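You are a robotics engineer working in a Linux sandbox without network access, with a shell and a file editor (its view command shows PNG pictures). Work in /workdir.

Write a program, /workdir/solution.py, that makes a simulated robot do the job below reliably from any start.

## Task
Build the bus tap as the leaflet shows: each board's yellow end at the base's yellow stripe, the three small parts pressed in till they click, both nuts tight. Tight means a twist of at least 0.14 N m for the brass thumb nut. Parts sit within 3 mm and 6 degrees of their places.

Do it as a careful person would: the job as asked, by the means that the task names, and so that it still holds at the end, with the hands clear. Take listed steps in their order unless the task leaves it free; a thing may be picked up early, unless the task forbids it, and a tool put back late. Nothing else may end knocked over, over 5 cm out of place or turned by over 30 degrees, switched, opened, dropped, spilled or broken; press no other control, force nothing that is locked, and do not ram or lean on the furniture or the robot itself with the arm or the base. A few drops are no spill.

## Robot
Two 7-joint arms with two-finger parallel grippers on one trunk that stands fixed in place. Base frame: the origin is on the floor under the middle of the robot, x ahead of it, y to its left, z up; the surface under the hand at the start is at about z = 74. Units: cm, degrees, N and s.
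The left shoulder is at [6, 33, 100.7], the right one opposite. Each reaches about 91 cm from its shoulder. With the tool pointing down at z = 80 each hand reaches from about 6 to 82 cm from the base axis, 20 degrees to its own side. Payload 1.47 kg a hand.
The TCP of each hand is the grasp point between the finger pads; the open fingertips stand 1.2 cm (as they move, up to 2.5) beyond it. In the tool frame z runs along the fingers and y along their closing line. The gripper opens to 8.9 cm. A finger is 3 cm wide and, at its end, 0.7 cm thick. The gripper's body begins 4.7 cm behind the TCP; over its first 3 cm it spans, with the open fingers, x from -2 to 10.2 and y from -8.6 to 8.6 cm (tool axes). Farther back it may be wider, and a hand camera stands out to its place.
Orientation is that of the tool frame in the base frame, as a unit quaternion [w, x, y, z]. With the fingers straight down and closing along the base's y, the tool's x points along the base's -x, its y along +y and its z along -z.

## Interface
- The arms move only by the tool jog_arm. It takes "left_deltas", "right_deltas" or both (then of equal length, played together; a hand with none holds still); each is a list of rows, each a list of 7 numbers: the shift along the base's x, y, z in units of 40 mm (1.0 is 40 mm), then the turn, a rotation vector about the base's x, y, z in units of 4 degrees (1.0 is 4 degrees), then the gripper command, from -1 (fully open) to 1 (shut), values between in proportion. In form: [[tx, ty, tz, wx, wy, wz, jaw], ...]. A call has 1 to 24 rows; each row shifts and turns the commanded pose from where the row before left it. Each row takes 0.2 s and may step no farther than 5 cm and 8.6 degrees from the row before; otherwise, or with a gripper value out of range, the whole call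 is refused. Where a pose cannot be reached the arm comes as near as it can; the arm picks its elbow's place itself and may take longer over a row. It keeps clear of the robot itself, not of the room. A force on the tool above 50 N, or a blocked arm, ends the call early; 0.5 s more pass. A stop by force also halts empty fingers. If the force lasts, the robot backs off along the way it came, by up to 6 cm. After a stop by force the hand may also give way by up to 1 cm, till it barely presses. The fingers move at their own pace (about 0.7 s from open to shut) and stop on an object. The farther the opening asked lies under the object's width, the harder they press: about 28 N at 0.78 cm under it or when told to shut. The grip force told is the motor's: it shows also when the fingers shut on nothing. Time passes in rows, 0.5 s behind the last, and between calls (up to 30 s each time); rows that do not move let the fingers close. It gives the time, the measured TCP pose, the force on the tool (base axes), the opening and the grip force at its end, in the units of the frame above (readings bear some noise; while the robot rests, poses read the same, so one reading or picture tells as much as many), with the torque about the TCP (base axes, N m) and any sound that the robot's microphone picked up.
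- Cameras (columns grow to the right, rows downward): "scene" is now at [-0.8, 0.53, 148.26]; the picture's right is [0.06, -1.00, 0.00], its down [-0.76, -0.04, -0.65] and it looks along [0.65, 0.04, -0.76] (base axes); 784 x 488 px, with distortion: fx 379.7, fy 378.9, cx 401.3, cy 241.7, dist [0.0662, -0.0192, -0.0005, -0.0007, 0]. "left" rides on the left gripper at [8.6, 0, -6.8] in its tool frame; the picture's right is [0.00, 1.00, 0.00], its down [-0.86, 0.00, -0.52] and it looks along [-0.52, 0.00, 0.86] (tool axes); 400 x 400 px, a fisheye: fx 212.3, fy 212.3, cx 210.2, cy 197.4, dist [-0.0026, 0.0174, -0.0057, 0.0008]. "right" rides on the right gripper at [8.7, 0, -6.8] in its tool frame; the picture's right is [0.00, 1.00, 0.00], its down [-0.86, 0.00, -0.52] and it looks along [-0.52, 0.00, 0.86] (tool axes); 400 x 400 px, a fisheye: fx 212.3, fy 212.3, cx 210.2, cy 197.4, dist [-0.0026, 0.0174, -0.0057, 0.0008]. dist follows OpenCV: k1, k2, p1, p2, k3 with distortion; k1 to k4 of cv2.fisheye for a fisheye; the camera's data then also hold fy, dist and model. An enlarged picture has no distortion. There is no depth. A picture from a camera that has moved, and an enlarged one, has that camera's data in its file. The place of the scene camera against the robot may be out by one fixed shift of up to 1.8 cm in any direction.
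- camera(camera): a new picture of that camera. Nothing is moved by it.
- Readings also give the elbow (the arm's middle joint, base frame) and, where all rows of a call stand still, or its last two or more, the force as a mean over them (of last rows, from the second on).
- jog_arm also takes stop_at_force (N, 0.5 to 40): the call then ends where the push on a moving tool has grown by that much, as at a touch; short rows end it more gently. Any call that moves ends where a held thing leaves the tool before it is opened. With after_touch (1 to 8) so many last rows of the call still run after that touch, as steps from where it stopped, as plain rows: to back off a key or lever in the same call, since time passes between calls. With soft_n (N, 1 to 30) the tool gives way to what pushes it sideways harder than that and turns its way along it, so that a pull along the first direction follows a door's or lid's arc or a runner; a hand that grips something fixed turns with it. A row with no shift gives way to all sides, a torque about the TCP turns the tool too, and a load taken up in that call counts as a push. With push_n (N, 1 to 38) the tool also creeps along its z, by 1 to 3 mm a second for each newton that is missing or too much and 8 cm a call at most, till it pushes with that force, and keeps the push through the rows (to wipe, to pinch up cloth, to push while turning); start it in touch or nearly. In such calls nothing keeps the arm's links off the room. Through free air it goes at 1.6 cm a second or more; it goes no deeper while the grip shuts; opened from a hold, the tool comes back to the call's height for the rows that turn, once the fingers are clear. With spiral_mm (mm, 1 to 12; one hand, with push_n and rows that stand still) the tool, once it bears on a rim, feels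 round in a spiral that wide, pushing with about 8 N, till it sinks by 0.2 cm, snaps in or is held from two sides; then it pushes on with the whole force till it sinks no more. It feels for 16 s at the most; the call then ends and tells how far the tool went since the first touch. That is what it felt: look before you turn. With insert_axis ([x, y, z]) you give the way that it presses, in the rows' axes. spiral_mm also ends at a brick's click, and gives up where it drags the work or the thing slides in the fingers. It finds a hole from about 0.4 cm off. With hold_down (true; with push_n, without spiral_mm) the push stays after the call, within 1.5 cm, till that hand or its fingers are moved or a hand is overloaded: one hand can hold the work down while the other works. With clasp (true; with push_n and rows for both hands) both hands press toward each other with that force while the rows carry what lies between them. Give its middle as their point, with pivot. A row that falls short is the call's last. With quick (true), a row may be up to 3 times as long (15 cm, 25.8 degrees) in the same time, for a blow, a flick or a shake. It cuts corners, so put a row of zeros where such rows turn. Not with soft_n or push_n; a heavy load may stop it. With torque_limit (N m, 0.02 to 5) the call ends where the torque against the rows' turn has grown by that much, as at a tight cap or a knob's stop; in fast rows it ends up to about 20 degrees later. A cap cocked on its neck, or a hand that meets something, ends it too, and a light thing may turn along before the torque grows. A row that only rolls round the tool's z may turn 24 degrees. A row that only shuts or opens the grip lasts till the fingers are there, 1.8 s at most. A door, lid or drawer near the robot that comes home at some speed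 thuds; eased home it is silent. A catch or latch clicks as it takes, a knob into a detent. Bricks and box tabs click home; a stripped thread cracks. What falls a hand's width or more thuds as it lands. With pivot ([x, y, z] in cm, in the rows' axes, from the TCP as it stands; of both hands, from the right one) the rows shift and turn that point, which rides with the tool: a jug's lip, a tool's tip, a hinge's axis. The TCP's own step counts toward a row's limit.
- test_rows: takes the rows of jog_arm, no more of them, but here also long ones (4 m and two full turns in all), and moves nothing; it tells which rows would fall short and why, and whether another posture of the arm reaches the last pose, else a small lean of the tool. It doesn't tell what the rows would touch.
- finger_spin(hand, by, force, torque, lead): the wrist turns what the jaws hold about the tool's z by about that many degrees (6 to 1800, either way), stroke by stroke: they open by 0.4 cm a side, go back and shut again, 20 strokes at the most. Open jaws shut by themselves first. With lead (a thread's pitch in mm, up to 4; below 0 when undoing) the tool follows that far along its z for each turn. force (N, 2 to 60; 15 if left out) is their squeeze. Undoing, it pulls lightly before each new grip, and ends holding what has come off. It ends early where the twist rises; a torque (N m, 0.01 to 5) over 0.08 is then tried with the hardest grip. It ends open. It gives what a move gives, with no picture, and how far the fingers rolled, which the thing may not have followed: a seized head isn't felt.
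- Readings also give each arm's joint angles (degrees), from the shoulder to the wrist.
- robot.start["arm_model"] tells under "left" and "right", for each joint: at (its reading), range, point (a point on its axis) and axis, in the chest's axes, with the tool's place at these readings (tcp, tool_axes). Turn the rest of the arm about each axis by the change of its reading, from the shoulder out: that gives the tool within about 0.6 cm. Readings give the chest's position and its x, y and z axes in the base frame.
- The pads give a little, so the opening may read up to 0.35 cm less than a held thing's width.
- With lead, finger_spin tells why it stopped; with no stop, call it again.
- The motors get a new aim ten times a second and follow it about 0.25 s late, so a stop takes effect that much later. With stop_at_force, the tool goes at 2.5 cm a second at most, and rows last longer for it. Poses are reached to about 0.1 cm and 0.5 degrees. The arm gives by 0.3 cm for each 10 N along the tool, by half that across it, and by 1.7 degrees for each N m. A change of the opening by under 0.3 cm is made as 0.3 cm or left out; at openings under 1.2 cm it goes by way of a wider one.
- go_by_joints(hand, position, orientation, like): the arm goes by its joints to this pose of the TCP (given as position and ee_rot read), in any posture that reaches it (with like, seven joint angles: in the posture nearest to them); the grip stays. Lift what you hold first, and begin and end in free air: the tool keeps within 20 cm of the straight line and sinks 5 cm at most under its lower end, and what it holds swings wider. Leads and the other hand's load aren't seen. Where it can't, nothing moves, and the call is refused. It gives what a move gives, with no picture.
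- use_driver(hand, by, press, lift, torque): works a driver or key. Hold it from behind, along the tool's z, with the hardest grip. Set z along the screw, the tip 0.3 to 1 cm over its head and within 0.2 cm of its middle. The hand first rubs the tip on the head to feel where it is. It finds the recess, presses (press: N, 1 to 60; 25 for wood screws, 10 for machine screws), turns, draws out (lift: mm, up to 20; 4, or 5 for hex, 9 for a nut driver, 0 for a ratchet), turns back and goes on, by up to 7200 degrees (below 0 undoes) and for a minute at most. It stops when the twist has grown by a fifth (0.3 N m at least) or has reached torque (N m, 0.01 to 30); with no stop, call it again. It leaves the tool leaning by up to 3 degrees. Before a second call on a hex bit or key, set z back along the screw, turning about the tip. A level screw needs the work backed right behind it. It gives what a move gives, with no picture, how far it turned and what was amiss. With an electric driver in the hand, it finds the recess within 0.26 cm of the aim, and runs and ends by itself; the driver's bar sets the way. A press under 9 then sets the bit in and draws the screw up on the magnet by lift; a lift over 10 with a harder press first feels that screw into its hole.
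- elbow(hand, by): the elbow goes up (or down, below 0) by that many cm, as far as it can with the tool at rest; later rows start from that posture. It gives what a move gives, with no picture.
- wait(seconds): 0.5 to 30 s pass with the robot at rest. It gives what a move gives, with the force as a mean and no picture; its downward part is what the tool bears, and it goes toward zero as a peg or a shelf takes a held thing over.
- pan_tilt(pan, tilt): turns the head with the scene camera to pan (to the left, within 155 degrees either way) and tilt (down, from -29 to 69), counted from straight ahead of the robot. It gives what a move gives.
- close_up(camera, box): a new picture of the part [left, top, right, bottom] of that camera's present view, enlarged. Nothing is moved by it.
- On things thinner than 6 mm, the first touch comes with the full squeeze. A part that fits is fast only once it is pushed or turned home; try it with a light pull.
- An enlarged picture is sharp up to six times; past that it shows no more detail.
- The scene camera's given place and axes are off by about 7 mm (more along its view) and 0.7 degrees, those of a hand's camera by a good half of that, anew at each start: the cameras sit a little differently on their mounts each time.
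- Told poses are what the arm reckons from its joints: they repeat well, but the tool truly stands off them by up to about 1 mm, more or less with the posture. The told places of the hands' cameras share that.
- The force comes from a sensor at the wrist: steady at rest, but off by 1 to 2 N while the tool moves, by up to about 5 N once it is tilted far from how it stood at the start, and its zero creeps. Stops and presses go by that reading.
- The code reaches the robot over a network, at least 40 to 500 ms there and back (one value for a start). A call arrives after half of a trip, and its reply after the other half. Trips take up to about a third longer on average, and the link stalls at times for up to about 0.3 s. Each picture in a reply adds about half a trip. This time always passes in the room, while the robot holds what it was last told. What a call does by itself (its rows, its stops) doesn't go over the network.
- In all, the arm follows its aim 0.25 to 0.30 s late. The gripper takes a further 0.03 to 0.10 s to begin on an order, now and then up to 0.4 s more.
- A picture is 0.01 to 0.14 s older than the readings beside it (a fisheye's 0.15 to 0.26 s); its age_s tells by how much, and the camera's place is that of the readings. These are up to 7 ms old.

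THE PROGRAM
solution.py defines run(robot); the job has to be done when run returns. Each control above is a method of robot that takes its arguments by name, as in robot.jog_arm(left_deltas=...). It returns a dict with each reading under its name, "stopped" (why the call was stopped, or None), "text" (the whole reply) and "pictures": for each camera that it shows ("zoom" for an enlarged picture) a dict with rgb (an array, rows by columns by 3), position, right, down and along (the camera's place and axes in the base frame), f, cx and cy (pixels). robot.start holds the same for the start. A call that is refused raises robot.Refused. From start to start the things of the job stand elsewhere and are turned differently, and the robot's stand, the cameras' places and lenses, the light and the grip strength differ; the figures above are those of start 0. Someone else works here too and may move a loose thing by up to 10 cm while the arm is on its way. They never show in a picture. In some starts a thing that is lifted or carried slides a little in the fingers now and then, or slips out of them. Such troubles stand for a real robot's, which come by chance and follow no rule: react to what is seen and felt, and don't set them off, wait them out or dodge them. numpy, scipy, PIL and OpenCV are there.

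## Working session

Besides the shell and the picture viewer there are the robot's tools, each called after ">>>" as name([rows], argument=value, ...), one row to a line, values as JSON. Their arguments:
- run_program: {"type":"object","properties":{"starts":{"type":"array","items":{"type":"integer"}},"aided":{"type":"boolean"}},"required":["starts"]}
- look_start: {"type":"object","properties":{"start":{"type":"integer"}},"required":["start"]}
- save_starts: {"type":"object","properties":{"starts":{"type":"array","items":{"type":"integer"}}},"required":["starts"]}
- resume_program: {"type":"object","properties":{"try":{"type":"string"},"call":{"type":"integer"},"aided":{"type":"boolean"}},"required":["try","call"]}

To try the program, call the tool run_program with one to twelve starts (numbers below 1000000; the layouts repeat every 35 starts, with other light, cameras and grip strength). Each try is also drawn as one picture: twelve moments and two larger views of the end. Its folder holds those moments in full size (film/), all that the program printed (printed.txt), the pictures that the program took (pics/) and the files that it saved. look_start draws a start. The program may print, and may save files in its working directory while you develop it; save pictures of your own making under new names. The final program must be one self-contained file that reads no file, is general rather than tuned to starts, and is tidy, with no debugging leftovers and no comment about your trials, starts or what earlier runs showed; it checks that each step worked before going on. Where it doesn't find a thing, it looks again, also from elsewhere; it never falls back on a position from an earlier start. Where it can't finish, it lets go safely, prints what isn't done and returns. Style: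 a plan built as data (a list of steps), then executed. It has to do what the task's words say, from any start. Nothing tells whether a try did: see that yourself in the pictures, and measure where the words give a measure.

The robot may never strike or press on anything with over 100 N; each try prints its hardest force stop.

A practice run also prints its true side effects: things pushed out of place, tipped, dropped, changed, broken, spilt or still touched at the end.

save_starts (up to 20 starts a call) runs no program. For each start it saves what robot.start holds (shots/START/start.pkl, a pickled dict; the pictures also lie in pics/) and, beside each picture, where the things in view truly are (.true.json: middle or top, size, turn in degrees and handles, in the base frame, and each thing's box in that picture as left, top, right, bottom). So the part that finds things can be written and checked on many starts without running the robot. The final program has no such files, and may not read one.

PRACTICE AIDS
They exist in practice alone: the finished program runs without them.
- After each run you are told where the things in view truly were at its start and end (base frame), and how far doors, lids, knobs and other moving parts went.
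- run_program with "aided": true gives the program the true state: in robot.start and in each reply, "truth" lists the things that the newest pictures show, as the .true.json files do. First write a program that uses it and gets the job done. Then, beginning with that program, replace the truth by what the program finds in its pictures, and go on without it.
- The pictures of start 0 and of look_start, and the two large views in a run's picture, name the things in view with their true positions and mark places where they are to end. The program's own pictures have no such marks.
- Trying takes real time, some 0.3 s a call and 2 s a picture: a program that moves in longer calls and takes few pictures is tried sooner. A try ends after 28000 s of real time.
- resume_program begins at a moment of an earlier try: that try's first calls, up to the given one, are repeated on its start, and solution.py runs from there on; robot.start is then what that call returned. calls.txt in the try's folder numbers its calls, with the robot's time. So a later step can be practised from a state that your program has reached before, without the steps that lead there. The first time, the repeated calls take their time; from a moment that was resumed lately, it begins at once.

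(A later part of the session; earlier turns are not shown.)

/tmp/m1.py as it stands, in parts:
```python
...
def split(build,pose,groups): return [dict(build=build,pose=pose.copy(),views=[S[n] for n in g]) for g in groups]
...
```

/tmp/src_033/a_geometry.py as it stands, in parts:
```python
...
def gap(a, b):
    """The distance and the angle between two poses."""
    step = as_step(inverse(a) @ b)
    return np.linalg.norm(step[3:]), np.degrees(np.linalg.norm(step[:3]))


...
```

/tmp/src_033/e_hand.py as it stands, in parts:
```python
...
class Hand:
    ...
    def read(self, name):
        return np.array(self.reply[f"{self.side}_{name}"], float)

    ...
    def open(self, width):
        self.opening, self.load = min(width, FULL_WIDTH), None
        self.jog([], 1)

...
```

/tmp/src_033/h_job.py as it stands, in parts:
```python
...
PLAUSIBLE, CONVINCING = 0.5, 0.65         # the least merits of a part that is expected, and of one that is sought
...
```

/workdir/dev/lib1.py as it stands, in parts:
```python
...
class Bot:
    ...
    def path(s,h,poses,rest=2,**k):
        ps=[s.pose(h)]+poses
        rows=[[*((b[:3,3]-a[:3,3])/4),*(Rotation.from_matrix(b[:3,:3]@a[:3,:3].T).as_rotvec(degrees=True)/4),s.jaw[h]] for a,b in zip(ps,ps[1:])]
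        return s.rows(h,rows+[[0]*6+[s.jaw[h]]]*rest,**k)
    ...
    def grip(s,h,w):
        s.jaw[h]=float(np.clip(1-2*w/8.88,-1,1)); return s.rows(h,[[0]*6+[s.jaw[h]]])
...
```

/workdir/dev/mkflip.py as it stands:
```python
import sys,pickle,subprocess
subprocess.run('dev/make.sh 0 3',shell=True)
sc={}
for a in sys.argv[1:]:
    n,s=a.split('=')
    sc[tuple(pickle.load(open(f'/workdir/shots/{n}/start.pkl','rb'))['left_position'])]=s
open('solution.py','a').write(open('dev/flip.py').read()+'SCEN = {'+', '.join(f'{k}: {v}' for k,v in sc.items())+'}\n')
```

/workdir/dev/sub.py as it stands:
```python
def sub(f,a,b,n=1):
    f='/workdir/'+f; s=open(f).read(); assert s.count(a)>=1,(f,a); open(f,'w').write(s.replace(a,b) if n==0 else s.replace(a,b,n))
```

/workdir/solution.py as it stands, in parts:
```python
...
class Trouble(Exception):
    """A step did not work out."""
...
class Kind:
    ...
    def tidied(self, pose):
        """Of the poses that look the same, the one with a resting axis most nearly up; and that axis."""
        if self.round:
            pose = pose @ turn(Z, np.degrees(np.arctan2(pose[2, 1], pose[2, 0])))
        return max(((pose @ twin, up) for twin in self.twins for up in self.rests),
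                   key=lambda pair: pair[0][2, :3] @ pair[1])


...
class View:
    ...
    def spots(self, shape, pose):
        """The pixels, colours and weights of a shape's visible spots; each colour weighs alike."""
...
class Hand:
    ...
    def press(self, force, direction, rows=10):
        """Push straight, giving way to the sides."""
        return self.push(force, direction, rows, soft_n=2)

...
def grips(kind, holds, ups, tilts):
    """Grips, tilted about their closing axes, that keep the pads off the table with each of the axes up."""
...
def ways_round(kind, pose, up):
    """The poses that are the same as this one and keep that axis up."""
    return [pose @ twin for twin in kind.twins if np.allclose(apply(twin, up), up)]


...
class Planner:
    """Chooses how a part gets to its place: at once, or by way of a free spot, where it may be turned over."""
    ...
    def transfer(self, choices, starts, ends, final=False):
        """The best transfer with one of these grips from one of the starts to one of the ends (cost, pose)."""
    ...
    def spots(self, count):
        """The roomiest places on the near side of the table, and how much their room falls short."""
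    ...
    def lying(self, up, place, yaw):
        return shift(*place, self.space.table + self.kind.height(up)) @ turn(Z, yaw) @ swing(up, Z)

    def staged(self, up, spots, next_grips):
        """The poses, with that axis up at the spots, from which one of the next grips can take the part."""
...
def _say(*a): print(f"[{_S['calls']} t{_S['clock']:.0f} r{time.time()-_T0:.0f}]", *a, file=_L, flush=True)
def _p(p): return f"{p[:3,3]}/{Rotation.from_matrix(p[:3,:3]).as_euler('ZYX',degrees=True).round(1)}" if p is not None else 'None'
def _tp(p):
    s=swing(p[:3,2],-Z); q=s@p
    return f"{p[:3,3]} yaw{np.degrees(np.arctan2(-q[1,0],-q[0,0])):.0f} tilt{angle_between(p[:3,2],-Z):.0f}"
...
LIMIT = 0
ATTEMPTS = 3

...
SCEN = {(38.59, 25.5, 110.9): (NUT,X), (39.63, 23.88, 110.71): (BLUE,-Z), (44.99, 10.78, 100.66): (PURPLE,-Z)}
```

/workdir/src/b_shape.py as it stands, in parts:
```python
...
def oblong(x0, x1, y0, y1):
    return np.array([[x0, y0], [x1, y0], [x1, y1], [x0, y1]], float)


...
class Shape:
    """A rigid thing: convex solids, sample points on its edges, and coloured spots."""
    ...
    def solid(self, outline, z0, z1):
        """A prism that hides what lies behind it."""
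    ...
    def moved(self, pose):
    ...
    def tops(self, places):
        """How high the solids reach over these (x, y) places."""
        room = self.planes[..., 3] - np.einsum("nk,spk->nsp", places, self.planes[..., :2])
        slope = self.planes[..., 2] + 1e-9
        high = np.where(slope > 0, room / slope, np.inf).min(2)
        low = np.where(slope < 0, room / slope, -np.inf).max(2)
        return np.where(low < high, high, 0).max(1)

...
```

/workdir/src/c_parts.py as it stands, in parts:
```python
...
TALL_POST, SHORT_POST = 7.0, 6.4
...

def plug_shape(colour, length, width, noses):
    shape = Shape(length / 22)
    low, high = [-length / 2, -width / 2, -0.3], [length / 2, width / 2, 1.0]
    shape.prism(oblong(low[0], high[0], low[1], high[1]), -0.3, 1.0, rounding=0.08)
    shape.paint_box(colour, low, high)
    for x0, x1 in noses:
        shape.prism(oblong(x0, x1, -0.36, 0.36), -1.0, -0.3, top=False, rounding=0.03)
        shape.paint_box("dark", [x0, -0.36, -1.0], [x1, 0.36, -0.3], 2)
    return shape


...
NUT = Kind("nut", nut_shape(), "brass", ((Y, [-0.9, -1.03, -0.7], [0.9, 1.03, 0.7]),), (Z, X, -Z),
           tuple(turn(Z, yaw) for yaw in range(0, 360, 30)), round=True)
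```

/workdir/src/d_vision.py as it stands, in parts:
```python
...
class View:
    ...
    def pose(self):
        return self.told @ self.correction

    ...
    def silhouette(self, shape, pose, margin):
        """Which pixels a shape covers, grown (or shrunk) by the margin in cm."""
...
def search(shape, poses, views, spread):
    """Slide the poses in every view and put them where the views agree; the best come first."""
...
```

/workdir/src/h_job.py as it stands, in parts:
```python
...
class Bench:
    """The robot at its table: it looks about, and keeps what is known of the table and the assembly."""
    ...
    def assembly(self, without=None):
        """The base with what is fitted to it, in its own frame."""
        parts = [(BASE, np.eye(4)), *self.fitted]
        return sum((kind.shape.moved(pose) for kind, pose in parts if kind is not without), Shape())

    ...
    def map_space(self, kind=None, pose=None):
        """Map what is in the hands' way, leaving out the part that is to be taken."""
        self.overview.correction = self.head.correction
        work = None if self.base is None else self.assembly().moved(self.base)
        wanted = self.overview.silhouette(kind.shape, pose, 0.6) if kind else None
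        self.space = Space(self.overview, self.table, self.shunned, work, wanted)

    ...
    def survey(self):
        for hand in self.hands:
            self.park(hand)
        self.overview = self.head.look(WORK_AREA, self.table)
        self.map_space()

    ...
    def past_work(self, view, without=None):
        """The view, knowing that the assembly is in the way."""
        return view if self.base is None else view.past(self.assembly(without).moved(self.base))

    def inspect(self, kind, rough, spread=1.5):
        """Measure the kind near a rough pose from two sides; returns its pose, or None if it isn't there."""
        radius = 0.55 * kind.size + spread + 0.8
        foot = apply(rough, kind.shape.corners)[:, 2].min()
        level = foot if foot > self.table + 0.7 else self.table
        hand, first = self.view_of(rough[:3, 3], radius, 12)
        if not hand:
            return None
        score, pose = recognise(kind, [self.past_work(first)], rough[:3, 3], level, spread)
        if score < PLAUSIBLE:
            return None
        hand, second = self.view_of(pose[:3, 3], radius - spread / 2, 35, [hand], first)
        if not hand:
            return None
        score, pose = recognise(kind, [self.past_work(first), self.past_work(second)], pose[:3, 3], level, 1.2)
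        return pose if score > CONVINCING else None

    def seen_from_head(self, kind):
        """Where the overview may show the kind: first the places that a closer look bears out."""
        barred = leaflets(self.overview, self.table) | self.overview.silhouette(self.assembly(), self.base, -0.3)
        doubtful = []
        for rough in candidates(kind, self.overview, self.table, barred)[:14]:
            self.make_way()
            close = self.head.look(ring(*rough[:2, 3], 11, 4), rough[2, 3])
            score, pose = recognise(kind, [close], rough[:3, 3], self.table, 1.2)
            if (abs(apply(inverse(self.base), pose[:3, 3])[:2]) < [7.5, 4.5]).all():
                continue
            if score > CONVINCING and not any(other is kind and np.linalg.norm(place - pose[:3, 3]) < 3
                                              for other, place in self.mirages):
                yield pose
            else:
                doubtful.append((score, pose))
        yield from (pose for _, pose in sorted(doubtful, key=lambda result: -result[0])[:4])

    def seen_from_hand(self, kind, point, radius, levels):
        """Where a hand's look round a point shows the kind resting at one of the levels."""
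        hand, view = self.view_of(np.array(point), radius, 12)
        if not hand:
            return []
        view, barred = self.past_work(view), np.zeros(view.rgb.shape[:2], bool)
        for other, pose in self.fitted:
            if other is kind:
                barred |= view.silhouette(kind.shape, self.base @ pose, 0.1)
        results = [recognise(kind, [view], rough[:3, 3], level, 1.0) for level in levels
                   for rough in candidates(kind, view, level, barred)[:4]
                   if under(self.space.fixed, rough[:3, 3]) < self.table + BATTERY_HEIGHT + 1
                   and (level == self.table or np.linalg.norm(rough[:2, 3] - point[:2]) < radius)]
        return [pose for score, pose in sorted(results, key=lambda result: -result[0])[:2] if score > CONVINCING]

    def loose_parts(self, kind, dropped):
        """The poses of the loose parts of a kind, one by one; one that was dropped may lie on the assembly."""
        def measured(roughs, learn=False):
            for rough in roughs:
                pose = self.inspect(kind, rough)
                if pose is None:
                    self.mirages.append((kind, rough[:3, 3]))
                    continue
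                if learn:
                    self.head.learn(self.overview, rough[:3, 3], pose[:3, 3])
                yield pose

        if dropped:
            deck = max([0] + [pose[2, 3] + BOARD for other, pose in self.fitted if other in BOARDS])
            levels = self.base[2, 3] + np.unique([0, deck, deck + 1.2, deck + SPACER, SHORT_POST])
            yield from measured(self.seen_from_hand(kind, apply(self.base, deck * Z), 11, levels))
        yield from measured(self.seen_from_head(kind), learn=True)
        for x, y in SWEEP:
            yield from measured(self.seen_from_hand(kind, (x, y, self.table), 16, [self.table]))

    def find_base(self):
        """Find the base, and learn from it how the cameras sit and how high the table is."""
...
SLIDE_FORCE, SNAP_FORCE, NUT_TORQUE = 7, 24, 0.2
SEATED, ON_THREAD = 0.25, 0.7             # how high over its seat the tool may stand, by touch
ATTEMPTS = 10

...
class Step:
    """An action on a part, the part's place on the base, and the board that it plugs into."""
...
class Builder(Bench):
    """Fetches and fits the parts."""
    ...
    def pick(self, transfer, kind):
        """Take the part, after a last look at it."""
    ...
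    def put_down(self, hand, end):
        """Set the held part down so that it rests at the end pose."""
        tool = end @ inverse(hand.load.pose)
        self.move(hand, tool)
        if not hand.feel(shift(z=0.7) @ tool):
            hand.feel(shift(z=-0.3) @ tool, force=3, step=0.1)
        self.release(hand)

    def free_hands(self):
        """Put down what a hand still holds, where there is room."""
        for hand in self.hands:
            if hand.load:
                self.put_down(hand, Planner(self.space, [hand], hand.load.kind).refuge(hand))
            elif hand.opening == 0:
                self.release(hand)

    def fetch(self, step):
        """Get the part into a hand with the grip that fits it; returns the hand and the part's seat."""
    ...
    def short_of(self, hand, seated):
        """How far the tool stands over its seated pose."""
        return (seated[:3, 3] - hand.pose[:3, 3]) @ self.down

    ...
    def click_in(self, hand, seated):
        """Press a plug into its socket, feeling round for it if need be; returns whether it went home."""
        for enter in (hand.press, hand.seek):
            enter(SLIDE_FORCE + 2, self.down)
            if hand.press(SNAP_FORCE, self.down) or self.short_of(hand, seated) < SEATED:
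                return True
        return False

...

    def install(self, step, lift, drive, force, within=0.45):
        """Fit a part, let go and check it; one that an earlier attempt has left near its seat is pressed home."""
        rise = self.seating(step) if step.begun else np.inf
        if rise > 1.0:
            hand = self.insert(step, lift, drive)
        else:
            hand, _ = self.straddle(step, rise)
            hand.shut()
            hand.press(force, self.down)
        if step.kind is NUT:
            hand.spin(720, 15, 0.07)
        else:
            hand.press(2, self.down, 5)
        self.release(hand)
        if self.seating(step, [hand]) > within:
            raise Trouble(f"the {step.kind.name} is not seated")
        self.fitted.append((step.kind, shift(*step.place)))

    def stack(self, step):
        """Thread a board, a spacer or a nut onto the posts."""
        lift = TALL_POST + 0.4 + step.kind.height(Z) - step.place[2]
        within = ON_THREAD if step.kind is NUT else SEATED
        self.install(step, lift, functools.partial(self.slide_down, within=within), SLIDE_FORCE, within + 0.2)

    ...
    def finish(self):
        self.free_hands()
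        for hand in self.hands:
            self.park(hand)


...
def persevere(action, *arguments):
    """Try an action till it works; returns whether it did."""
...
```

View /tmp/g.png

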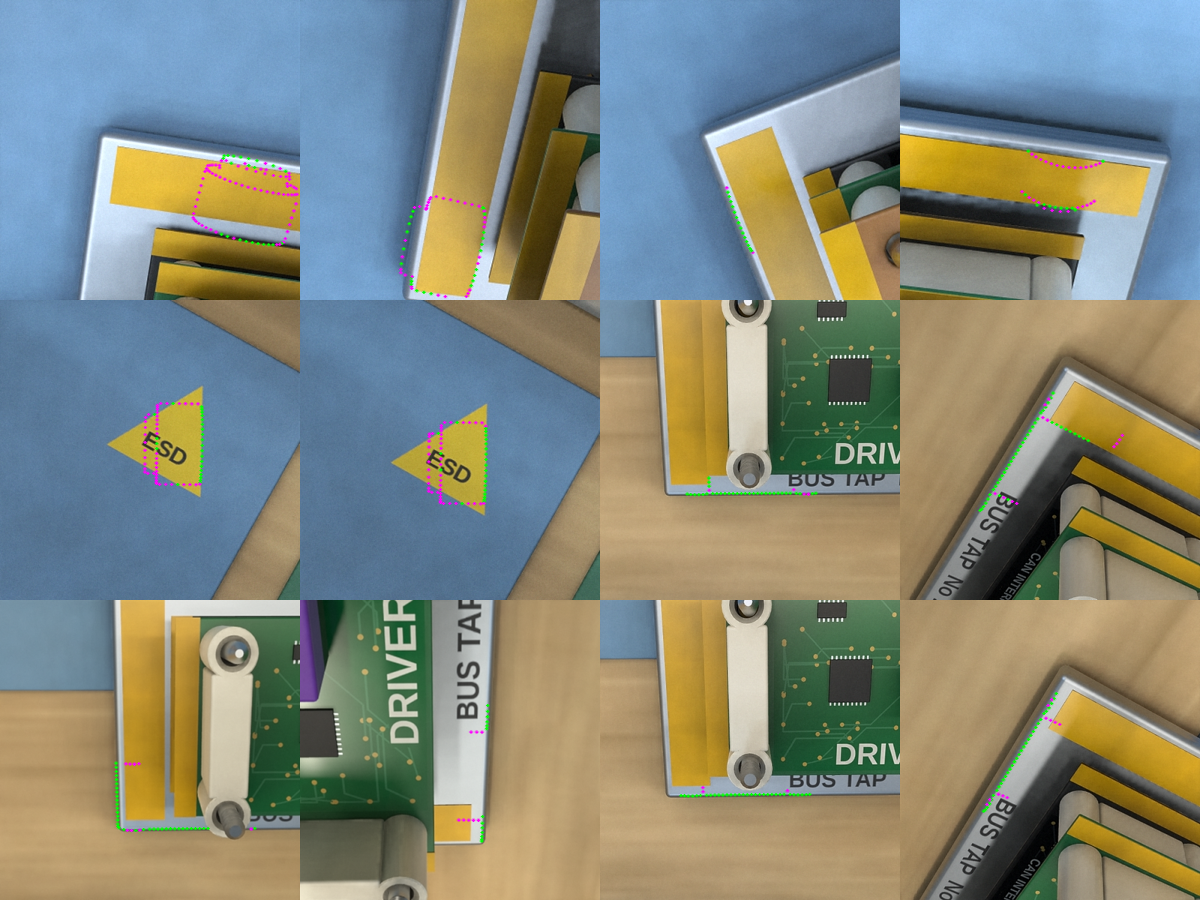

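```bash
cd /workdir; cat > /tmp/e.py <<'EOF'
exec(open('/workdir/dev/sub.py').read())
sub('src/h_job.py', '''    def inspect(self, kind, rough, spread=1.5):''', '''    def buried(self, pose):
        """Whether a part at this pose would lie inside the assembly."""
        return self.base is not None and self.assembly().moved(self.base).tops(pose[None, :2, 3])[0] > pose[2, 3] + 0.1

    def inspect(self, kind, rough, spread=1.5):''')
sub('src/h_job.py', '''        return pose if score > CONVINCING else None
''', '''        return pose if score > CONVINCING and not self.buried(pose) else None
''')
sub('src/h_job.py', '''        view, barred = self.past_work(view), np.zeros(view.rgb.shape[:2], bool)
''', '''        view, barred = self.past_work(view), view.silhouette(YELLOW_ENDS, self.base, 0.2) & (kind is NUT)
''')
sub('src/h_job.py', '''        return [pose for score, pose in sorted(results, key=lambda result: -result[0])[:2] if score > CONVINCING]
''', '''        return [pose for score, pose in sorted(results, key=lambda result: -result[0])
                if score > CONVINCING and not self.buried(pose)][:2]
''')
sub('src/h_job.py', '''one that was dropped may lie on the assembly."""
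        def measured''', '''one that was dropped may lie on the assembly.

        Those that the fingers have missed again and again come last.
        """
        def measured''')
sub('src/h_job.py', '''                yield pose

        if dropped:''', '''                if sum(gap(tool, pose)[0] < 4 for tool in self.shunned) < 4:
                    yield pose
                else:
                    awkward.append(pose)

        awkward = []
        if dropped:''')
sub('src/h_job.py', '''16, [self.table]))
''', '''16, [self.table]))
        yield from awkward
''')
sub('src/c_parts.py', '''def plug_shape(''', '''def yellow_ends():
    """The room that the yellow stripe and the boards' yellow ends take up."""
    shape = Shape()
    shape.solid(oblong(-7.3, -5.0, -4.0, 4.0), 0, SHORT_POST)
    return shape


def plug_shape(''')
sub('src/h_job.py', 'YELLOW_ENDS', 'yellow_ends()')
EOF
python3 /tmp/e.py; sed -n 526,570p runs/033_start111/log.txt | cut -c1-330; grep -n -B14 "purple plug is not seated" runs/033_start131/log.txt | cut -c1-250
```

```text
[1009 t2002 r4128] ===== tighten nut [4.3  2.   6.58] False
[1018 t2018 r4148]   track 1018 far [0.01 0.14] 0.08 [0.99 0.53]   TRUE d[0.   0.19 0.15] yaw169.0 tilt1
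[1021 t2092 r4547]      finger_spin left {'by': 1080, 'force': 15, 'torque': 0.07} [44.62, 7.56, 83.48] F [0.3, 0.1, 1.0] T [-0.01, 0.05, 0.01] w 3.1   ['fingers rolled: 1033.0']
[1022 t2103 r4599]      finger_spin left {'by': 1080, 'force': 15, 'torque': 0.07} [44.54, 7.57, 83.49] F [0.5, 0.2, 0.8] T [-0.03, 0.08, 0.01] w 3.1 the twist at the wrist rose to the torque asked for  ['fingers rolled: 2.0']
[1024 t2112 r4649]      finger_spin left {'by': 45, 'force': 60, 'torque': 0.2} [44.54, 7.6, 83.49] F [0.5, 0.3, 1.0] T [-0.04, 0.06, 0.01] w 3.1   ['fingers rolled: 45.0']
[1025 t2126 r4741]      finger_spin left {'by': 45, 'force': 60, 'torque': 0.2} [44.57, 7.59, 83.53] F [0.6, 0.4, 1.0] T [-0.06, 0.08, 0.01] w 2.99   ['fingers rolled: 45.0']
[1026 t2133 r4793]      finger_spin left {'by': 45, 'force': 60, 'torque': 0.2} [44.52, 7.67, 83.49] F [0.5, 0.2, 0.8] T [-0.04, 0.07, 0.01] w 3.1   ['fingers rolled: 45.0']
[1027 t2147 r4886]      finger_spin left {'by': 45, 'force': 60, 'torque': 0.2} [44.53, 7.72, 83.5] F [0.3, 0.4, 1.0] T [-0.06, 0.04, 0.01] w 3.1   ['fingers rolled: 45.0']
[1028 t2149 r4889] !! carry_out the nut is not tight
[1028 t2149 r4889] ===== tighten nut [4.3  2.   6.58] False
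[1037 t2164 r4914]   track 1037 far [0.21 0.07] -0.43 [0.99 0.51]   TRUE d[0.02 0.12 0.15] yaw169.0 tilt1
[1040 t2192 r5041]      finger_spin left {'by': 1080, 'force': 15, 'torque': 0.07} [44.45, 7.55, 83.75] F [0.3, -0.1, 1.0] T [0.0, 0.04, 0.01] w 3.13 the twist at the wrist rose to the torque asked for  ['fingers rolled: 182.0']
[1042 t2201 r5103]      finger_spin left {'by': 45, 'force': 60, 'torque': 0.2} [44.45, 7.59, 83.47] F [0.1, 0.3, 0.9] T [-0.06, 0.0, 0.01] w 3.1   ['fingers rolled: 45.0']
[1043 t2207 r5146]      finger_spin left {'by': 45, 'force': 60, 'torque': 0.2} [44.44, 7.61, 83.46] F [0.3, 0.2, 0.9] T [-0.03, 0.05, 0.01] w 3.1   ['fingers rolled: 45.0']
[1044 t2222 r5313]      finger_spin left {'by': 45, 'force': 60, 'torque': 0.2} [44.36, 7.63, 83.5] F [0.0, 0.0, 0.9] T [-0.01, 0.01, 0.01] w 3.1   ['fingers rolled: 45.0']
[1045 t2235 r5428]      finger_spin left {'by': 45, 'force': 60, 'torque': 0.2} [44.19, 7.69, 83.52] F [0.2, 0.3, 0.9] T [-0.05, 0.03, 0.0] w 3.02 the twist at the wrist rose to the torque asked for  ['fingers rolled: 6.0']
[1046 t2237 r5432] !! carry_out the nut is not tight
[1046 t2237 r5432] ===== tighten nut [4.3  2.   6.58] False
[1053 t2262 r5490]   recognise base [1053]  0.81 [0.84 0.76]  [48.89  9.08 74.92]/[165.8   1.2   0.4]   TRUE d[-0.03 -0.11  0.04] yaw166.0 tilt1
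[1056 t2272 r5516]   recognise base [1053, 1056]  0.74 [0.53 0.64]  [48.89  8.96 75.08]/[165.4   1.2   0.5]   TRUE d[-0.03 -0.   -0.12] yaw166.0 tilt1
[1056 t2272 r5516]   BASE ANEW [49.26  8.68 75.  ]/[168.8   1.6  -0.3] [48.89  8.96 75.08]/[165.4   1.2   0.5]   TRUE d[-0.03 -0.    0.07] yaw166.0 tilt1
[1061 t2286 r5539]   track 1061 far [-0.03  0.11] 0.03 [0.94 0.54]   TRUE d[-0.03  0.11  0.07] yaw166.0 tilt1
[1064 t2301 r5595]      finger_spin left {'by': 1080, 'force': 15, 'torque': 0.07} [44.04, 8.18, 83.91] F [0.3, 0.4, 1.4] T [-0.06, 0.05, 0.0] w 3.13 the twist at the wrist rose to the torque asked for  ['fingers rolled: 0.0']
[1066 t2316 r5654]      finger_spin left {'by': 45, 'force': 60, 'torque': 0.2} [44.06, 8.18, 83.63] F [0.1, 0.4, 1.1] T [-0.07, 0.01, 0.0] w 3.13 the twist at the wrist rose to the torque asked for  ['fingers rolled: 1.0']
[1067 t2332 r5732]      finger_spin left {'by': 45, 'force': 60, 'torque': 0.2} [44.07, 8.19, 83.63] F [0.6, 0.7, 1.1] T [-0.1, 0.09, 0.0] w 3.13   ['fingers rolled: 45.0']
[1068 t2346 r5797]      finger_spin left {'by': 45, 'force': 60, 'torque': 0.2} [44.14, 8.13, 83.64] F [0.4, 0.3, 1.2] T [-0.06, 0.06, 0.0] w 3.13 the twist at the wrist rose to the torque asked for  ['fingers rolled: 1.0']
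[1072 t2350 r5808]   track 1072 far [ 0.02 -0.01] -0.66 [0.96 0.78]   TRUE d[-0.01  0.1   0.07] yaw165.0 tilt1
[1073 t2350 r5810]    merit seating 1073 0.65 [0.77 0.36] [4.31 2.02 6.61]/[ 0.1 -0.2 -1.3]   TRUE d[-0.06  0.07 -0.  ] yaw-90.0 tilt1
[1073 t2350 r5810]   seating 0.03
[1073 t2350 r5810] ===== tighten nut [-4.3  -2.    6.58] False
[1082 t2366 r5836]   track 1082 far [-0.03 -0.04] 0.1 [0.9  0.94]   TRUE d[-0.05  0.08  0.07] yaw165.0 tilt1
[1085 t2431 r6113]      finger_spin left {'by': 1080, 'force': 15, 'torque': 0.07} [53.47, 10.03, 83.85] F [0.9, 0.5, 0.8] T [-0.08, 0.14, 0.0] w 3.13   ['fingers rolled: 1080.0']
[1086 t2466 r6255]      finger_spin left {'by': 1080, 'force': 15, 'torque': 0.07} [53.54, 10.32, 83.71] F [0.9, 0.8, 1.3] T [-0.12, 0.13, 0.0] w 3.17 the twist at the wrist rose to the torque asked for  ['fingers rolled: 329.0']
[1088 t2474 r6295]      finger_spin left {'by': 45, 'force': 60, 'torque': 0.2} [53.58, 10.3, 83.7] F [0.6, 0.9, 1.1] T [-0.14, 0.09, 0.0] w 3.13   ['fingers rolled: 45.0']
[1089 t2487 r6352]      finger_spin left {'by': 45, 'force': 60, 'torque': 0.2} [53.59, 10.32, 83.7] F [1.0, 1.1, 1.4] T [-0.16, 0.14, 0.0] w 3.13 the twist at the wrist rose to the torque asked for  ['fingers rolled: 1.0']
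[1090 t2500 r6406]      finger_spin left {'by': 45, 'force': 60, 'torque': 0.2} [53.59, 10.31, 83.69] F [0.8, 0.8, 0.8] T [-0.12, 0.11, 0.0] w 3.13 the twist at the wrist rose to the torque asked for  ['fingers rolled: 1.0']
[1094 t2505 r6413]   track 1094 far [-0.03 -0.41] 1.82 [0.98 1.  ]   TRUE d[-0.09 -0.01  0.07] yaw167.0 tilt1
[1095 t2505 r6415]    merit seating 1095 0.84 [0.85 0.84] [-4.28 -2.    6.6 ]/[ 0.1 -0.3 -0.7]   TRUE d[-0.05 -0.03 -0.05] yaw49.0 tilt1
[1095 t2505 r6415]   seating 0.02
[1098 t2512 r6424] end
183-[380 t660 r1243]      jog_arm right {'push_n': 9} [56.75, 6.45, 82.42] F [-0.7, -0.2, 9.3] T [0.05, 0.13, 0.03] w 1.29   
184-[380 t660 r1243]       off press [-0.07 -0.05  0.4 ] [-0.5  0.1 -0.3]
185-[381 t663 r1276]      jog_arm right {'push_n': 24} [56.79, 6.37, 82.36] F [-0.4, -1.4, 23.5] T [0.19, 0.27, 0.02] w 1.29   
186-[381 t663 r1276]       off press [-0.15 -0.03  0.34] [-1.6 -0.  -0.3]
187-[382 t680 r1402]      jog_arm right {'push_n': 9, 'spiral_mm': 4} [56.51, 5.84, 82.26] F [3.6, 2.4, 4.1] T [0.04, -0.02, -0.04] w 1.29   
188-[382 t680 r1402]       off seek [-0.39  0.52  0.24] [1.2 2.1 0.6]
189-[383 t683 r1424]      jog_arm right {'push_n': 24} [56.66, 5.89, 82.18] F [-0.3, -0.8, 23.8] T [-0.04, 0.08, 0.01] w 1.29   
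190-[383 t683 r1424]       off press [-0.45  0.37  0.16] [ 1.4  1.4 -0. ]
191-[384 t684 r1431]      jog_arm right {'push_n': 2} [56.59, 5.82, 82.19] F [4.3, 2.4, 2.7] T [0.04, -0.05, -0.02] w 1.29   
192-[384 t684 r1431]       off press [-0.46  0.47  0.17] [1.4 1.  0.2]
193-[385 t686 r1435]       opened [ 0.    0.   -0.02] [4.3 2.4 2.7] [ 0.4  0.5 -0.2]
194-[389 t690 r1442]   track 389 far [-0.18  0.35] 0.69 [0.92 0.99] board [0.02 0.06] -0.02   TRUE d[ 0.08 -0.15  0.09] yaw129.0 tilt0
195-[390 t690 r1444]    merit seating 390 0.64 [0.56 0.8 ] [1.52 0.07 4.62]/[0.8 7.  0.9]   TRUE d[ 0.3  -0.38  0.12] yaw128.0 tilt20
196-[390 t690 r1444]   seating inf
197:[390 t690 r1444] !! carry_out the purple plug is not seated
```

```bash
cd /workdir; cat > /tmp/t.py <<'EOF'
import re,glob
for run in sorted(glob.glob('/workdir/runs/03[013]_*')):
    txt=open(run+'/log.txt').read()
    if 'tighten' not in txt: continue
    out=run.split('/')[-1]+' '+re.search(r'table [\d.]+',txt).group(0)[6:]
    for l in txt[txt.index('===== tighten'):].splitlines():
        if '===== tighten' in l: out+='\n    |'
        m=re.search(r"finger_spin (\w+) \{'by': (\d+).*?\} \[.*?, .*?, (.*?)\].*rolled: ([-\d.]+)",l)
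        if m: out+=f" {'H' if m.group(2)=='45' else ''}{float(m.group(4)):.0f}{'*' if 'rose' in l else ''}"
        m=re.search(r'track \d+ far \[(.*?)\] ([-\d.]+)',l)
        if m: out+=f' <{m.group(2)}>'
        m=re.search(r'  seating ([-\w.]+)',l)
        if m and 'merit' not in l: out+=f' seat{m.group(1)}'
    print(out.replace('\n    ',' '))
EOF
python3 /tmp/t.py
```

```text
030_start0 73.95 | <-0.1> 1080 338* H15* <-1.73> seat0.09 | <0.01> 1070 324* H24* <-2.77> seat0.01
030_start17 74.01 | <-0.08> 1010 413* H1* <-0.34> seat0.03 | <0.18> 1050 363* H45 | <-0.1> 1* H1* <-0.04> seat0.08
030_start2 74.1 | <-0.0> 1080 359* H45 | <-1.76> 0* H9* <-0.19> seat0.19 | <-0.15> 696* H24* <0.84> seat0.06
030_start4 74.17 | <-0.16> 1080 317* H24* <0.15> seat0.14 | <0.14> 1080 313* H33* <-0.64> seat0.04
031_start53 74.09 | <-0.11> 1010 394* H24* H1* <-0.14> seat0.09 | <0.34> 1080 304* H33* H1* <-0.43> seat0.07
031_start57 73.91 | <-0.02> 1080 317* H24* H1* <-1.07> seat0.06 | <-0.03> 1080 313* H33* H1* <-0.13> seat0.01
031_start60 74.08 | <-0.12> 1080 369* H24* H1* <-1.6> seat0.16 | <0.01> 1080 333* H15* H1* <0.34> seat0.01
033_start110 74.13 | <-0.09> 1080 353* H24* H1* <-1.04> seat0.11 | <0.07> 1080 333* H33* H1* <0.57> seat0
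033_start111 73.9 | <0.08> 1033 2* H45 H45 H45 H45 | <-0.43> 182* H45 H45 H45 H6* | <0.03> 0* H1* H45 H1* <-0.66> seat0.03 | <0.1> 1080 329* H45 H1* H1* <1.82> seat0.02
033_start115 74.16 | <-0.17> 1080 369* H25* H1* <-2.03> seat0.16 | <0.17> 950 448* H45 H1* H1* <-0.11> seat0.08
033_start116 74.09 | <0.0> 1080 360* H24* H1* <-1.71> seat0.13 | <0.02> 1080 323* H33* H1* <0.07> seat0.03
033_start117 74.12 | <-0.02> 1080 345* H24* H1* <-0.13> seat0.09 | <-1.16> 1080 337* H33* H1* <1.04> seat0
033_start118 74.1 | <-0.1> 1080 327* H24* H0* <-0.44> seat0.08 | <-0.05> 1080 317* H33* H1* <-0.57> seat0.03
033_start120 74.13 | <0.07> 1080 343* H15* H1* <-0.13> seat0.12 | <-0.84> 1080 326* H33* H1* <0.13> seat0
033_start128 74.22 | <0.03> 1080 342* H24* H1* <-1.14> seat0.11 | <0.02> 1080 333* H33* H1* <0.06> seat0
033_start129 74.03 | <-0.02> 1080 312* H15* H1* <-0.91> seat0.16 | <0.1> 1080 328* H33* H1* <1.65> seat0
033_start131 74.07 | <-0.07> 1040 393* H33* H1* <-1.38> seat0.01 | <-0.02> 1050 386* H1* H1* <-2.27> seat0.06
```

```bash
cd /workdir; grep -h "!! carry_out" runs/03[0-3]_*/log.txt | sed 's/.*carry_out //' | cut -c1-70 | sort | uniq -c | sort -rn; grep "!! carry_out.*slipped" runs/0[23][0-9]_*/log.txt | sed 's/runs.//; s/.log.txt:/ /; s/!! carry_out//' | cut -c1-90
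```

```text
      9 the blue module is no longer where it was
      6 no spacer was found where a hand can take it
      6 no blue module was found where a hand can take it
      4 the spacer slipped out of the fingers
      4 the purple plug slipped out of the fingers
      4 the nut is not tight
      4 the blue module slipped out of the fingers
      3 the fingers did not get hold of the spacer
      2 the right hand did not get where it should (it fell short)
      2 the red module slipped out of the fingers
      2 the nut is no longer where it was
      2 the green board slipped out of the fingers
      2 the fingers did not get hold of the red module
      2 the fingers did not get hold of the nut
      2 the black board slipped out of the fingers
      2 the base is no longer where it was
      1 the spacer did not come to rest as it should
      1 the robot refused a move (it found no way there; nothing moved)
      1 the right hand finds no way to where it should go
      1 the purple plug is not seated
      1 the purple plug is no longer where it was
      1 the nut is not seated
      1 the nut does not sit in the fingers as it should
      1 the fingers did not get hold of the blue module
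025_start25 [239 t465 r820]  the green board slipped out of the fingers
030_start0 [148 t290 r528]  the blue module slipped out of the fingers
030_start0 [206 t394 r696]  the blue module slipped out of the fingers
030_start0 [511 t969 r1714]  the purple plug slipped out of the fingers
030_start0 [574 t1086 r1885]  the purple plug slipped out of the fingers
030_start0 [747 t1398 r2450]  the spacer slipped out of the fingers
030_start2 [412 t660 r1281]  the purple plug slipped out of the fingers
030_start4 [133 t255 r509]  the red module slipped out of the fingers
031_start53 [259 t403 r810]  the green board slipped out of the fingers
031_start56 [269 t437 r861]  the green board slipped out of the fingers
032_start73 [61 t111 r162]  the black board slipped out of the fingers
032_start73 [181 t343 r497]  the blue module slipped out of the fingers
032_start73 [601 t1103 r1981]  the spacer slipped out of the fingers
032_start91 [659 t1290 r2208]  the spacer slipped out of the fingers
033_start117 [489 t744 r1543]  the spacer slipped out of the fingers
033_start125 [62 t113 r197]  the black board slipped out of the fingers
033_start125 [140 t263 r427]  the blue module slipped out of the fingers
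033_start128 [136 t219 r416]  the red module slipped out of the fingers
033_start128 [356 t549 r1058]  the purple plug slipped out of the fingers
```

```bash
cd /workdir; cat > /tmp/t.py <<'EOF'
import re,glob
for run in sorted(glob.glob('/workdir/runs/03[0-3]_*')):
    txt=open(run+'/log.txt').read(); out=run.split('/')[-1][4:]
    for sec in txt.split('===== ')[1:]:
        if not sec.startswith('plug_in') or 'push_n' not in sec: continue
        out+=' | '+sec.split()[1][0]+':'
        L=sec.splitlines()
        for i,l in enumerate(L):
            m=re.search(r"'push_n': (\d+)(, 'spiral)?",l)
            if m and m.group(1)!='2':
                z=re.search(r'off \w+ \[.*?([-\d.]+) *\] \[',L[i+1])
                out+=f" {'S' if m.group(2) else ''}{m.group(1)}@{z.group(1) if z else '?'}{'*' if re.search('snap|click',l) else ''}"
    print(out)
EOF
python3 /tmp/t.py
```

```text
start0 | b: 7@0.54 S24@0.37 24@-0.01* 1@? | r: 7@0.54 S24@0.28 24@-0.11* 1@? | p: 7@0.58 S24@0.* 1@?
start17 | b: 7@0.52 S24@0.37 24@-0.04* 1@? | r: 7@0.56 S24@0.37 24@0.01* 1@? | p: 7@0.53 S24@-0.06* 1@?
start2 | b: 7@0.41 24@-0.25* 1@? | r: 7@0.31 24@-0.34* 1@? | p: 7@0.47 S24@-0.06* 1@?
start4 | b: 7@0.55 S24@-0.04* 1@? | r: 7@0.36 24@-0.23* 1@? | p: 7@0.48 S24@-0.09* 1@?
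start53 | b: 9@0.5 24@-0.08* | r: 9@0.38 24@-0.2* | p: 9@0.43 24@-0.2*
start56 | b: 9@0.57 24@-0.01* | r: 9@0.58 24@-0.06* | p: 9@0.43 24@-0.04*
start57 | b: 9@0.57 24@-0.01* | r: 9@0.58 24@0.01* | p: 9@0.52 24@0.03*
start60 | b: 9@0.36 24@-0.21* | r: 9@0.56 24@0.01* | p: 9@0.46 24@-0.11*
start49 | b: 9@0.62 24@0.05* | r: 9@0.61 24@0.03* | p: 9@0.46 24@-0.09*
start51 | b: 9@0.44 24@-0.08* | r: 9@0.41 24@-0.16* | p: 9@0.5 24@-0.03*
start65 | b: 9@0.53 24@-0.05* | r: 9@0.51 24@-0.02* | p: 9@0.41 24@-0.2*
start69 | b: 9@0.45 24@-0.1* | r: 9@0.6 24@0.* | p: 9@0.52 24@-0.07*
start73 | b: 9@0.35 24@-0.21* | r: 9@0.56 24@-0.04* | p: 9@0.47 24@-0.13*
start77 | b: 9@0.64 24@0.04* | r: 9@0.5 24@-0.06* | p: 9@0.58 24@0.05*
start78 | b: 9@0.49 24@-0.12* | r: 9@0.46 24@-0.13* | p: 9@0.47 24@-0.13*
start91 | b: 9@0.49 24@-0.03* | r: 9@0.58 24@0.02* | p: 9@0.42 24@-0.12*
start110 | b: 9@0.46 24@-0.1* | r: 9@0.5 24@-0.11* | p: 9@0.35 24@-0.24*
start111 | b: 9@0.36 24@-0.23* | r: 9@0.58 24@-0.04* | p: 9@0.56 24@0.02*
start115 | b: 9@0.52 24@-0.05* | r: 9@0.46 24@-0.07* | p: 9@0.42 24@-0.09*
start116 | b: 9@0.52 24@-0.04* | r: 9@0.56 24@-0.03* | p: 9@0.46 24@-0.08*
start117 | b: 9@0.46 24@-0.05* | r: 9@0.42 24@-0.03* | p: 9@0.37 24@-0.18*
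start118 | b: 9@0.56 24@-0.03* | r: 9@0.55 24@0.03* | p: 9@0.64 24@0.06*
start120 | b: 9@0.66 24@0.04* | r: 9@0.58 24@0.03* | p: 9@0.52 24@-0.03*
start124
start125
start128 | b: 9@0.48 24@-0.1* | r: 9@0.59 24@0.02* | p: 9@0.47 24@-0.12*
start129 | b: 9@0.55 24@-0.01* | r: 9@0.64 24@0.08* | p: 9@0.37 24@-0.17*
start131 | b: 9@0.49 24@-0.03* | r: 9@0.46 24@-0.08* | p: 9@0.4 24@0.34 S9@0.24 24@0.16 | p: 9@0.42 24@-0.13*
```

```bash
cd /workdir; cat > /tmp/t.py <<'EOF'
import re,glob,collections,numpy as np
D=collections.defaultdict(list)
for run in sorted(glob.glob('/workdir/runs/03[0-3]_*')):
    txt=open(run+'/log.txt').read()
    for sec in txt.split('===== ')[1:]:
        head=' '.join(sec.split('[')[0].split())
        m=re.findall(r'merit seating \d+ ([-\d.]+) \[.*?\] \[(.*?)\]/\[(.*?)\].*\n.*  seating ([-\w.]+)',sec)
        if m and m[-1][3]!='inf' and '!! carry' not in sec: D[head].append((float(m[-1][3]),float(m[-1][0]),run.split('/')[-1]))
for k,v in D.items(): print(k,len(v),'rise',np.percentile([a[0] for a in v],[50,90,100]).round(2),max(v)[2],'merit',np.percentile([a[1] for a in v],[0,10,50]).round(2))
EOF
python3 /tmp/t.py; grep -h "off press" -B1 runs/03[0-3]_*/log.txt | grep -A1 "'push_n': 2}" | grep "off press" | sed 's/.*off press \[\([^]]*\)\].*/\1/' | awk '{print $3}' | sort -n | awk '{a[NR]=$1} END {print NR, a[1], a[int(NR*.1)], a[int(NR/2)], a[int(NR*.9)], a[NR-3], a[NR-1], a[NR]}'
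```

```text
stack black board 28 rise [0.   0.04 0.07] 031_start56 merit [0.76 0.8  0.87]
plug_in blue module 26 rise [0.   0.05 0.15] 033_start120 merit [0.91 0.98 1.04]
plug_in red module 26 rise [0.   0.04 0.16] 031_start57 merit [0.98 1.   1.06]
stack spacer 103 rise [0.05 0.1  0.26] 031_start57 merit [0.75 0.79 0.83]
stack green board 26 rise [0.   0.08 0.14] 030_start0 merit [0.81 0.83 0.88]
plug_in purple plug 26 rise [0.   0.11 0.13] 031_start57 merit [0.85 0.88 0.97]
stack brown board 25 rise [0.   0.06 0.17] 030_start0 merit [0.83 0.84 0.87]
stack nut 50 rise [0.39 0.47 0.67] 033_start111 merit [0.51 0.63 0.66]
tighten nut 34 rise [0.06 0.15 0.19] 030_start2 merit [0.51 0.63 0.71]
220 -0.23 -0.13 -0.03 0.07 0.13 0.16 0.17
```

```bash
cd /workdir; cat > /tmp/e.py <<'EOF'
exec(open('/workdir/dev/sub.py').read())
sub('src/h_job.py', '''SEATED, ON_THREAD = 0.25, 0.7             # how high over its seat the tool may stand, by touch
''', '''CLICKED, SEATED, ON_THREAD = 0.12, 0.25, 0.7        # how high over its seat the tool may stand, by touch
''')
sub('src/h_job.py', '''or self.short_of(hand, seated) < SEATED:
                return True''', '''or self.short_of(hand, seated) < CLICKED:
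                return True''')
sub('src/h_job.py', '''force, within=0.45):''', '''force, within=0.3):''')
sub('src/h_job.py', '''            hand.press(force, self.down)
        if step.kind is NUT:''', '''            hand.press(force, self.down)
            within += 0.15
        if step.kind is NUT:''')
sub('src/h_job.py', '''SLIDE_FORCE, within + 0.2)''', '''SLIDE_FORCE, 1.2 * within)''')
EOF
python3 /tmp/e.py
cat > dev/flip.py <<'EOF'

def _near(b, kind):
    for p in Bench.loose_parts(b, kind, False):
        if 'pose' not in _S or all(np.linalg.norm(p[:2,3]-q) > 2 for q in _S['others']): yield p
def _tip(b, kind, path):
    b.free_hands(); b.survey(); _say('===== tip')
    pose = next(_near(b, kind))
    if 'pose' not in _S:
        _S['others'] = [np.array(t['centre'][:2]) for t in b.hands[0].robot.start['truth'] if kind is NUT and 'thumb' in t['name'] and np.linalg.norm(np.array(t['centre'][:2])-pose[:2,3]) > 2]; _S['pose'] = pose
    for _ in range(5):
        b.map_space(kind, pose)
        P = Planner(b.space, b.hands, kind)
        pose, up = kind.tidied(pose)
        if up @ path[-1] > 0.5: return
        next_up = Z if abs(up[1]) > 0.5 else X if abs(up[2]) > 0.5 else path[-1]
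        choices = grips(kind, kind.holds, [up, next_up], (-60,-55,-35,-30,30,35,55,60))
        ends = [(c, P.lying(next_up, place, yaw)) for c, place in P.spots(3) for yaw in range(0,360,45)]
        t = P.transfer(choices, ways_round(kind,pose,up), ends)
        if not t:
            t = P.transfer(grips(kind, kind.holds, [up], (0,)), ways_round(kind,pose,up), P.staged(up, P.spots(2), choices))
        _say('TIP', kind.name, up, next_up, t.cost, t.grip.cost, t.grip.width, _tp(t.start @ t.grip.pose), _tp(t.end @ t.grip.pose))
        b.pick(t, kind); b.put_down(t.hand, t.end)
        pose = b.inspect(kind, t.end)
        _say('TIPPED', _p(t.end), _p(pose))
        if pose is None: raise Trouble('not at rest')
    raise Trouble('many moves')
def _run(robot):
    b = Builder(robot); b.find_base()
    kind, up = SCEN[tuple(robot.start['left_position'])]
    print('tipped', persevere(_tip, b, kind, [up]))
    step = Step(Builder.stack, kind, (1.5, 0, 4.5))
    b.loose_parts = lambda kind, dropped: _near(b, kind)
    def again():
        b.free_hands(); b.survey(); _say('===== fetch'); b.fetch(step)
    print('fetched', persevere(again))
    b.finish()
EOF
python3 dev/mkflip.py "31=(NUT,X)" "32=(NUT,-Z)" "33=(PURPLE,-Z)" "19=(NUT,-Z)"; sed -i 's/^ATTEMPTS = 3/ATTEMPTS = 5/' solution.py
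```

```text
2068 solution.py
```

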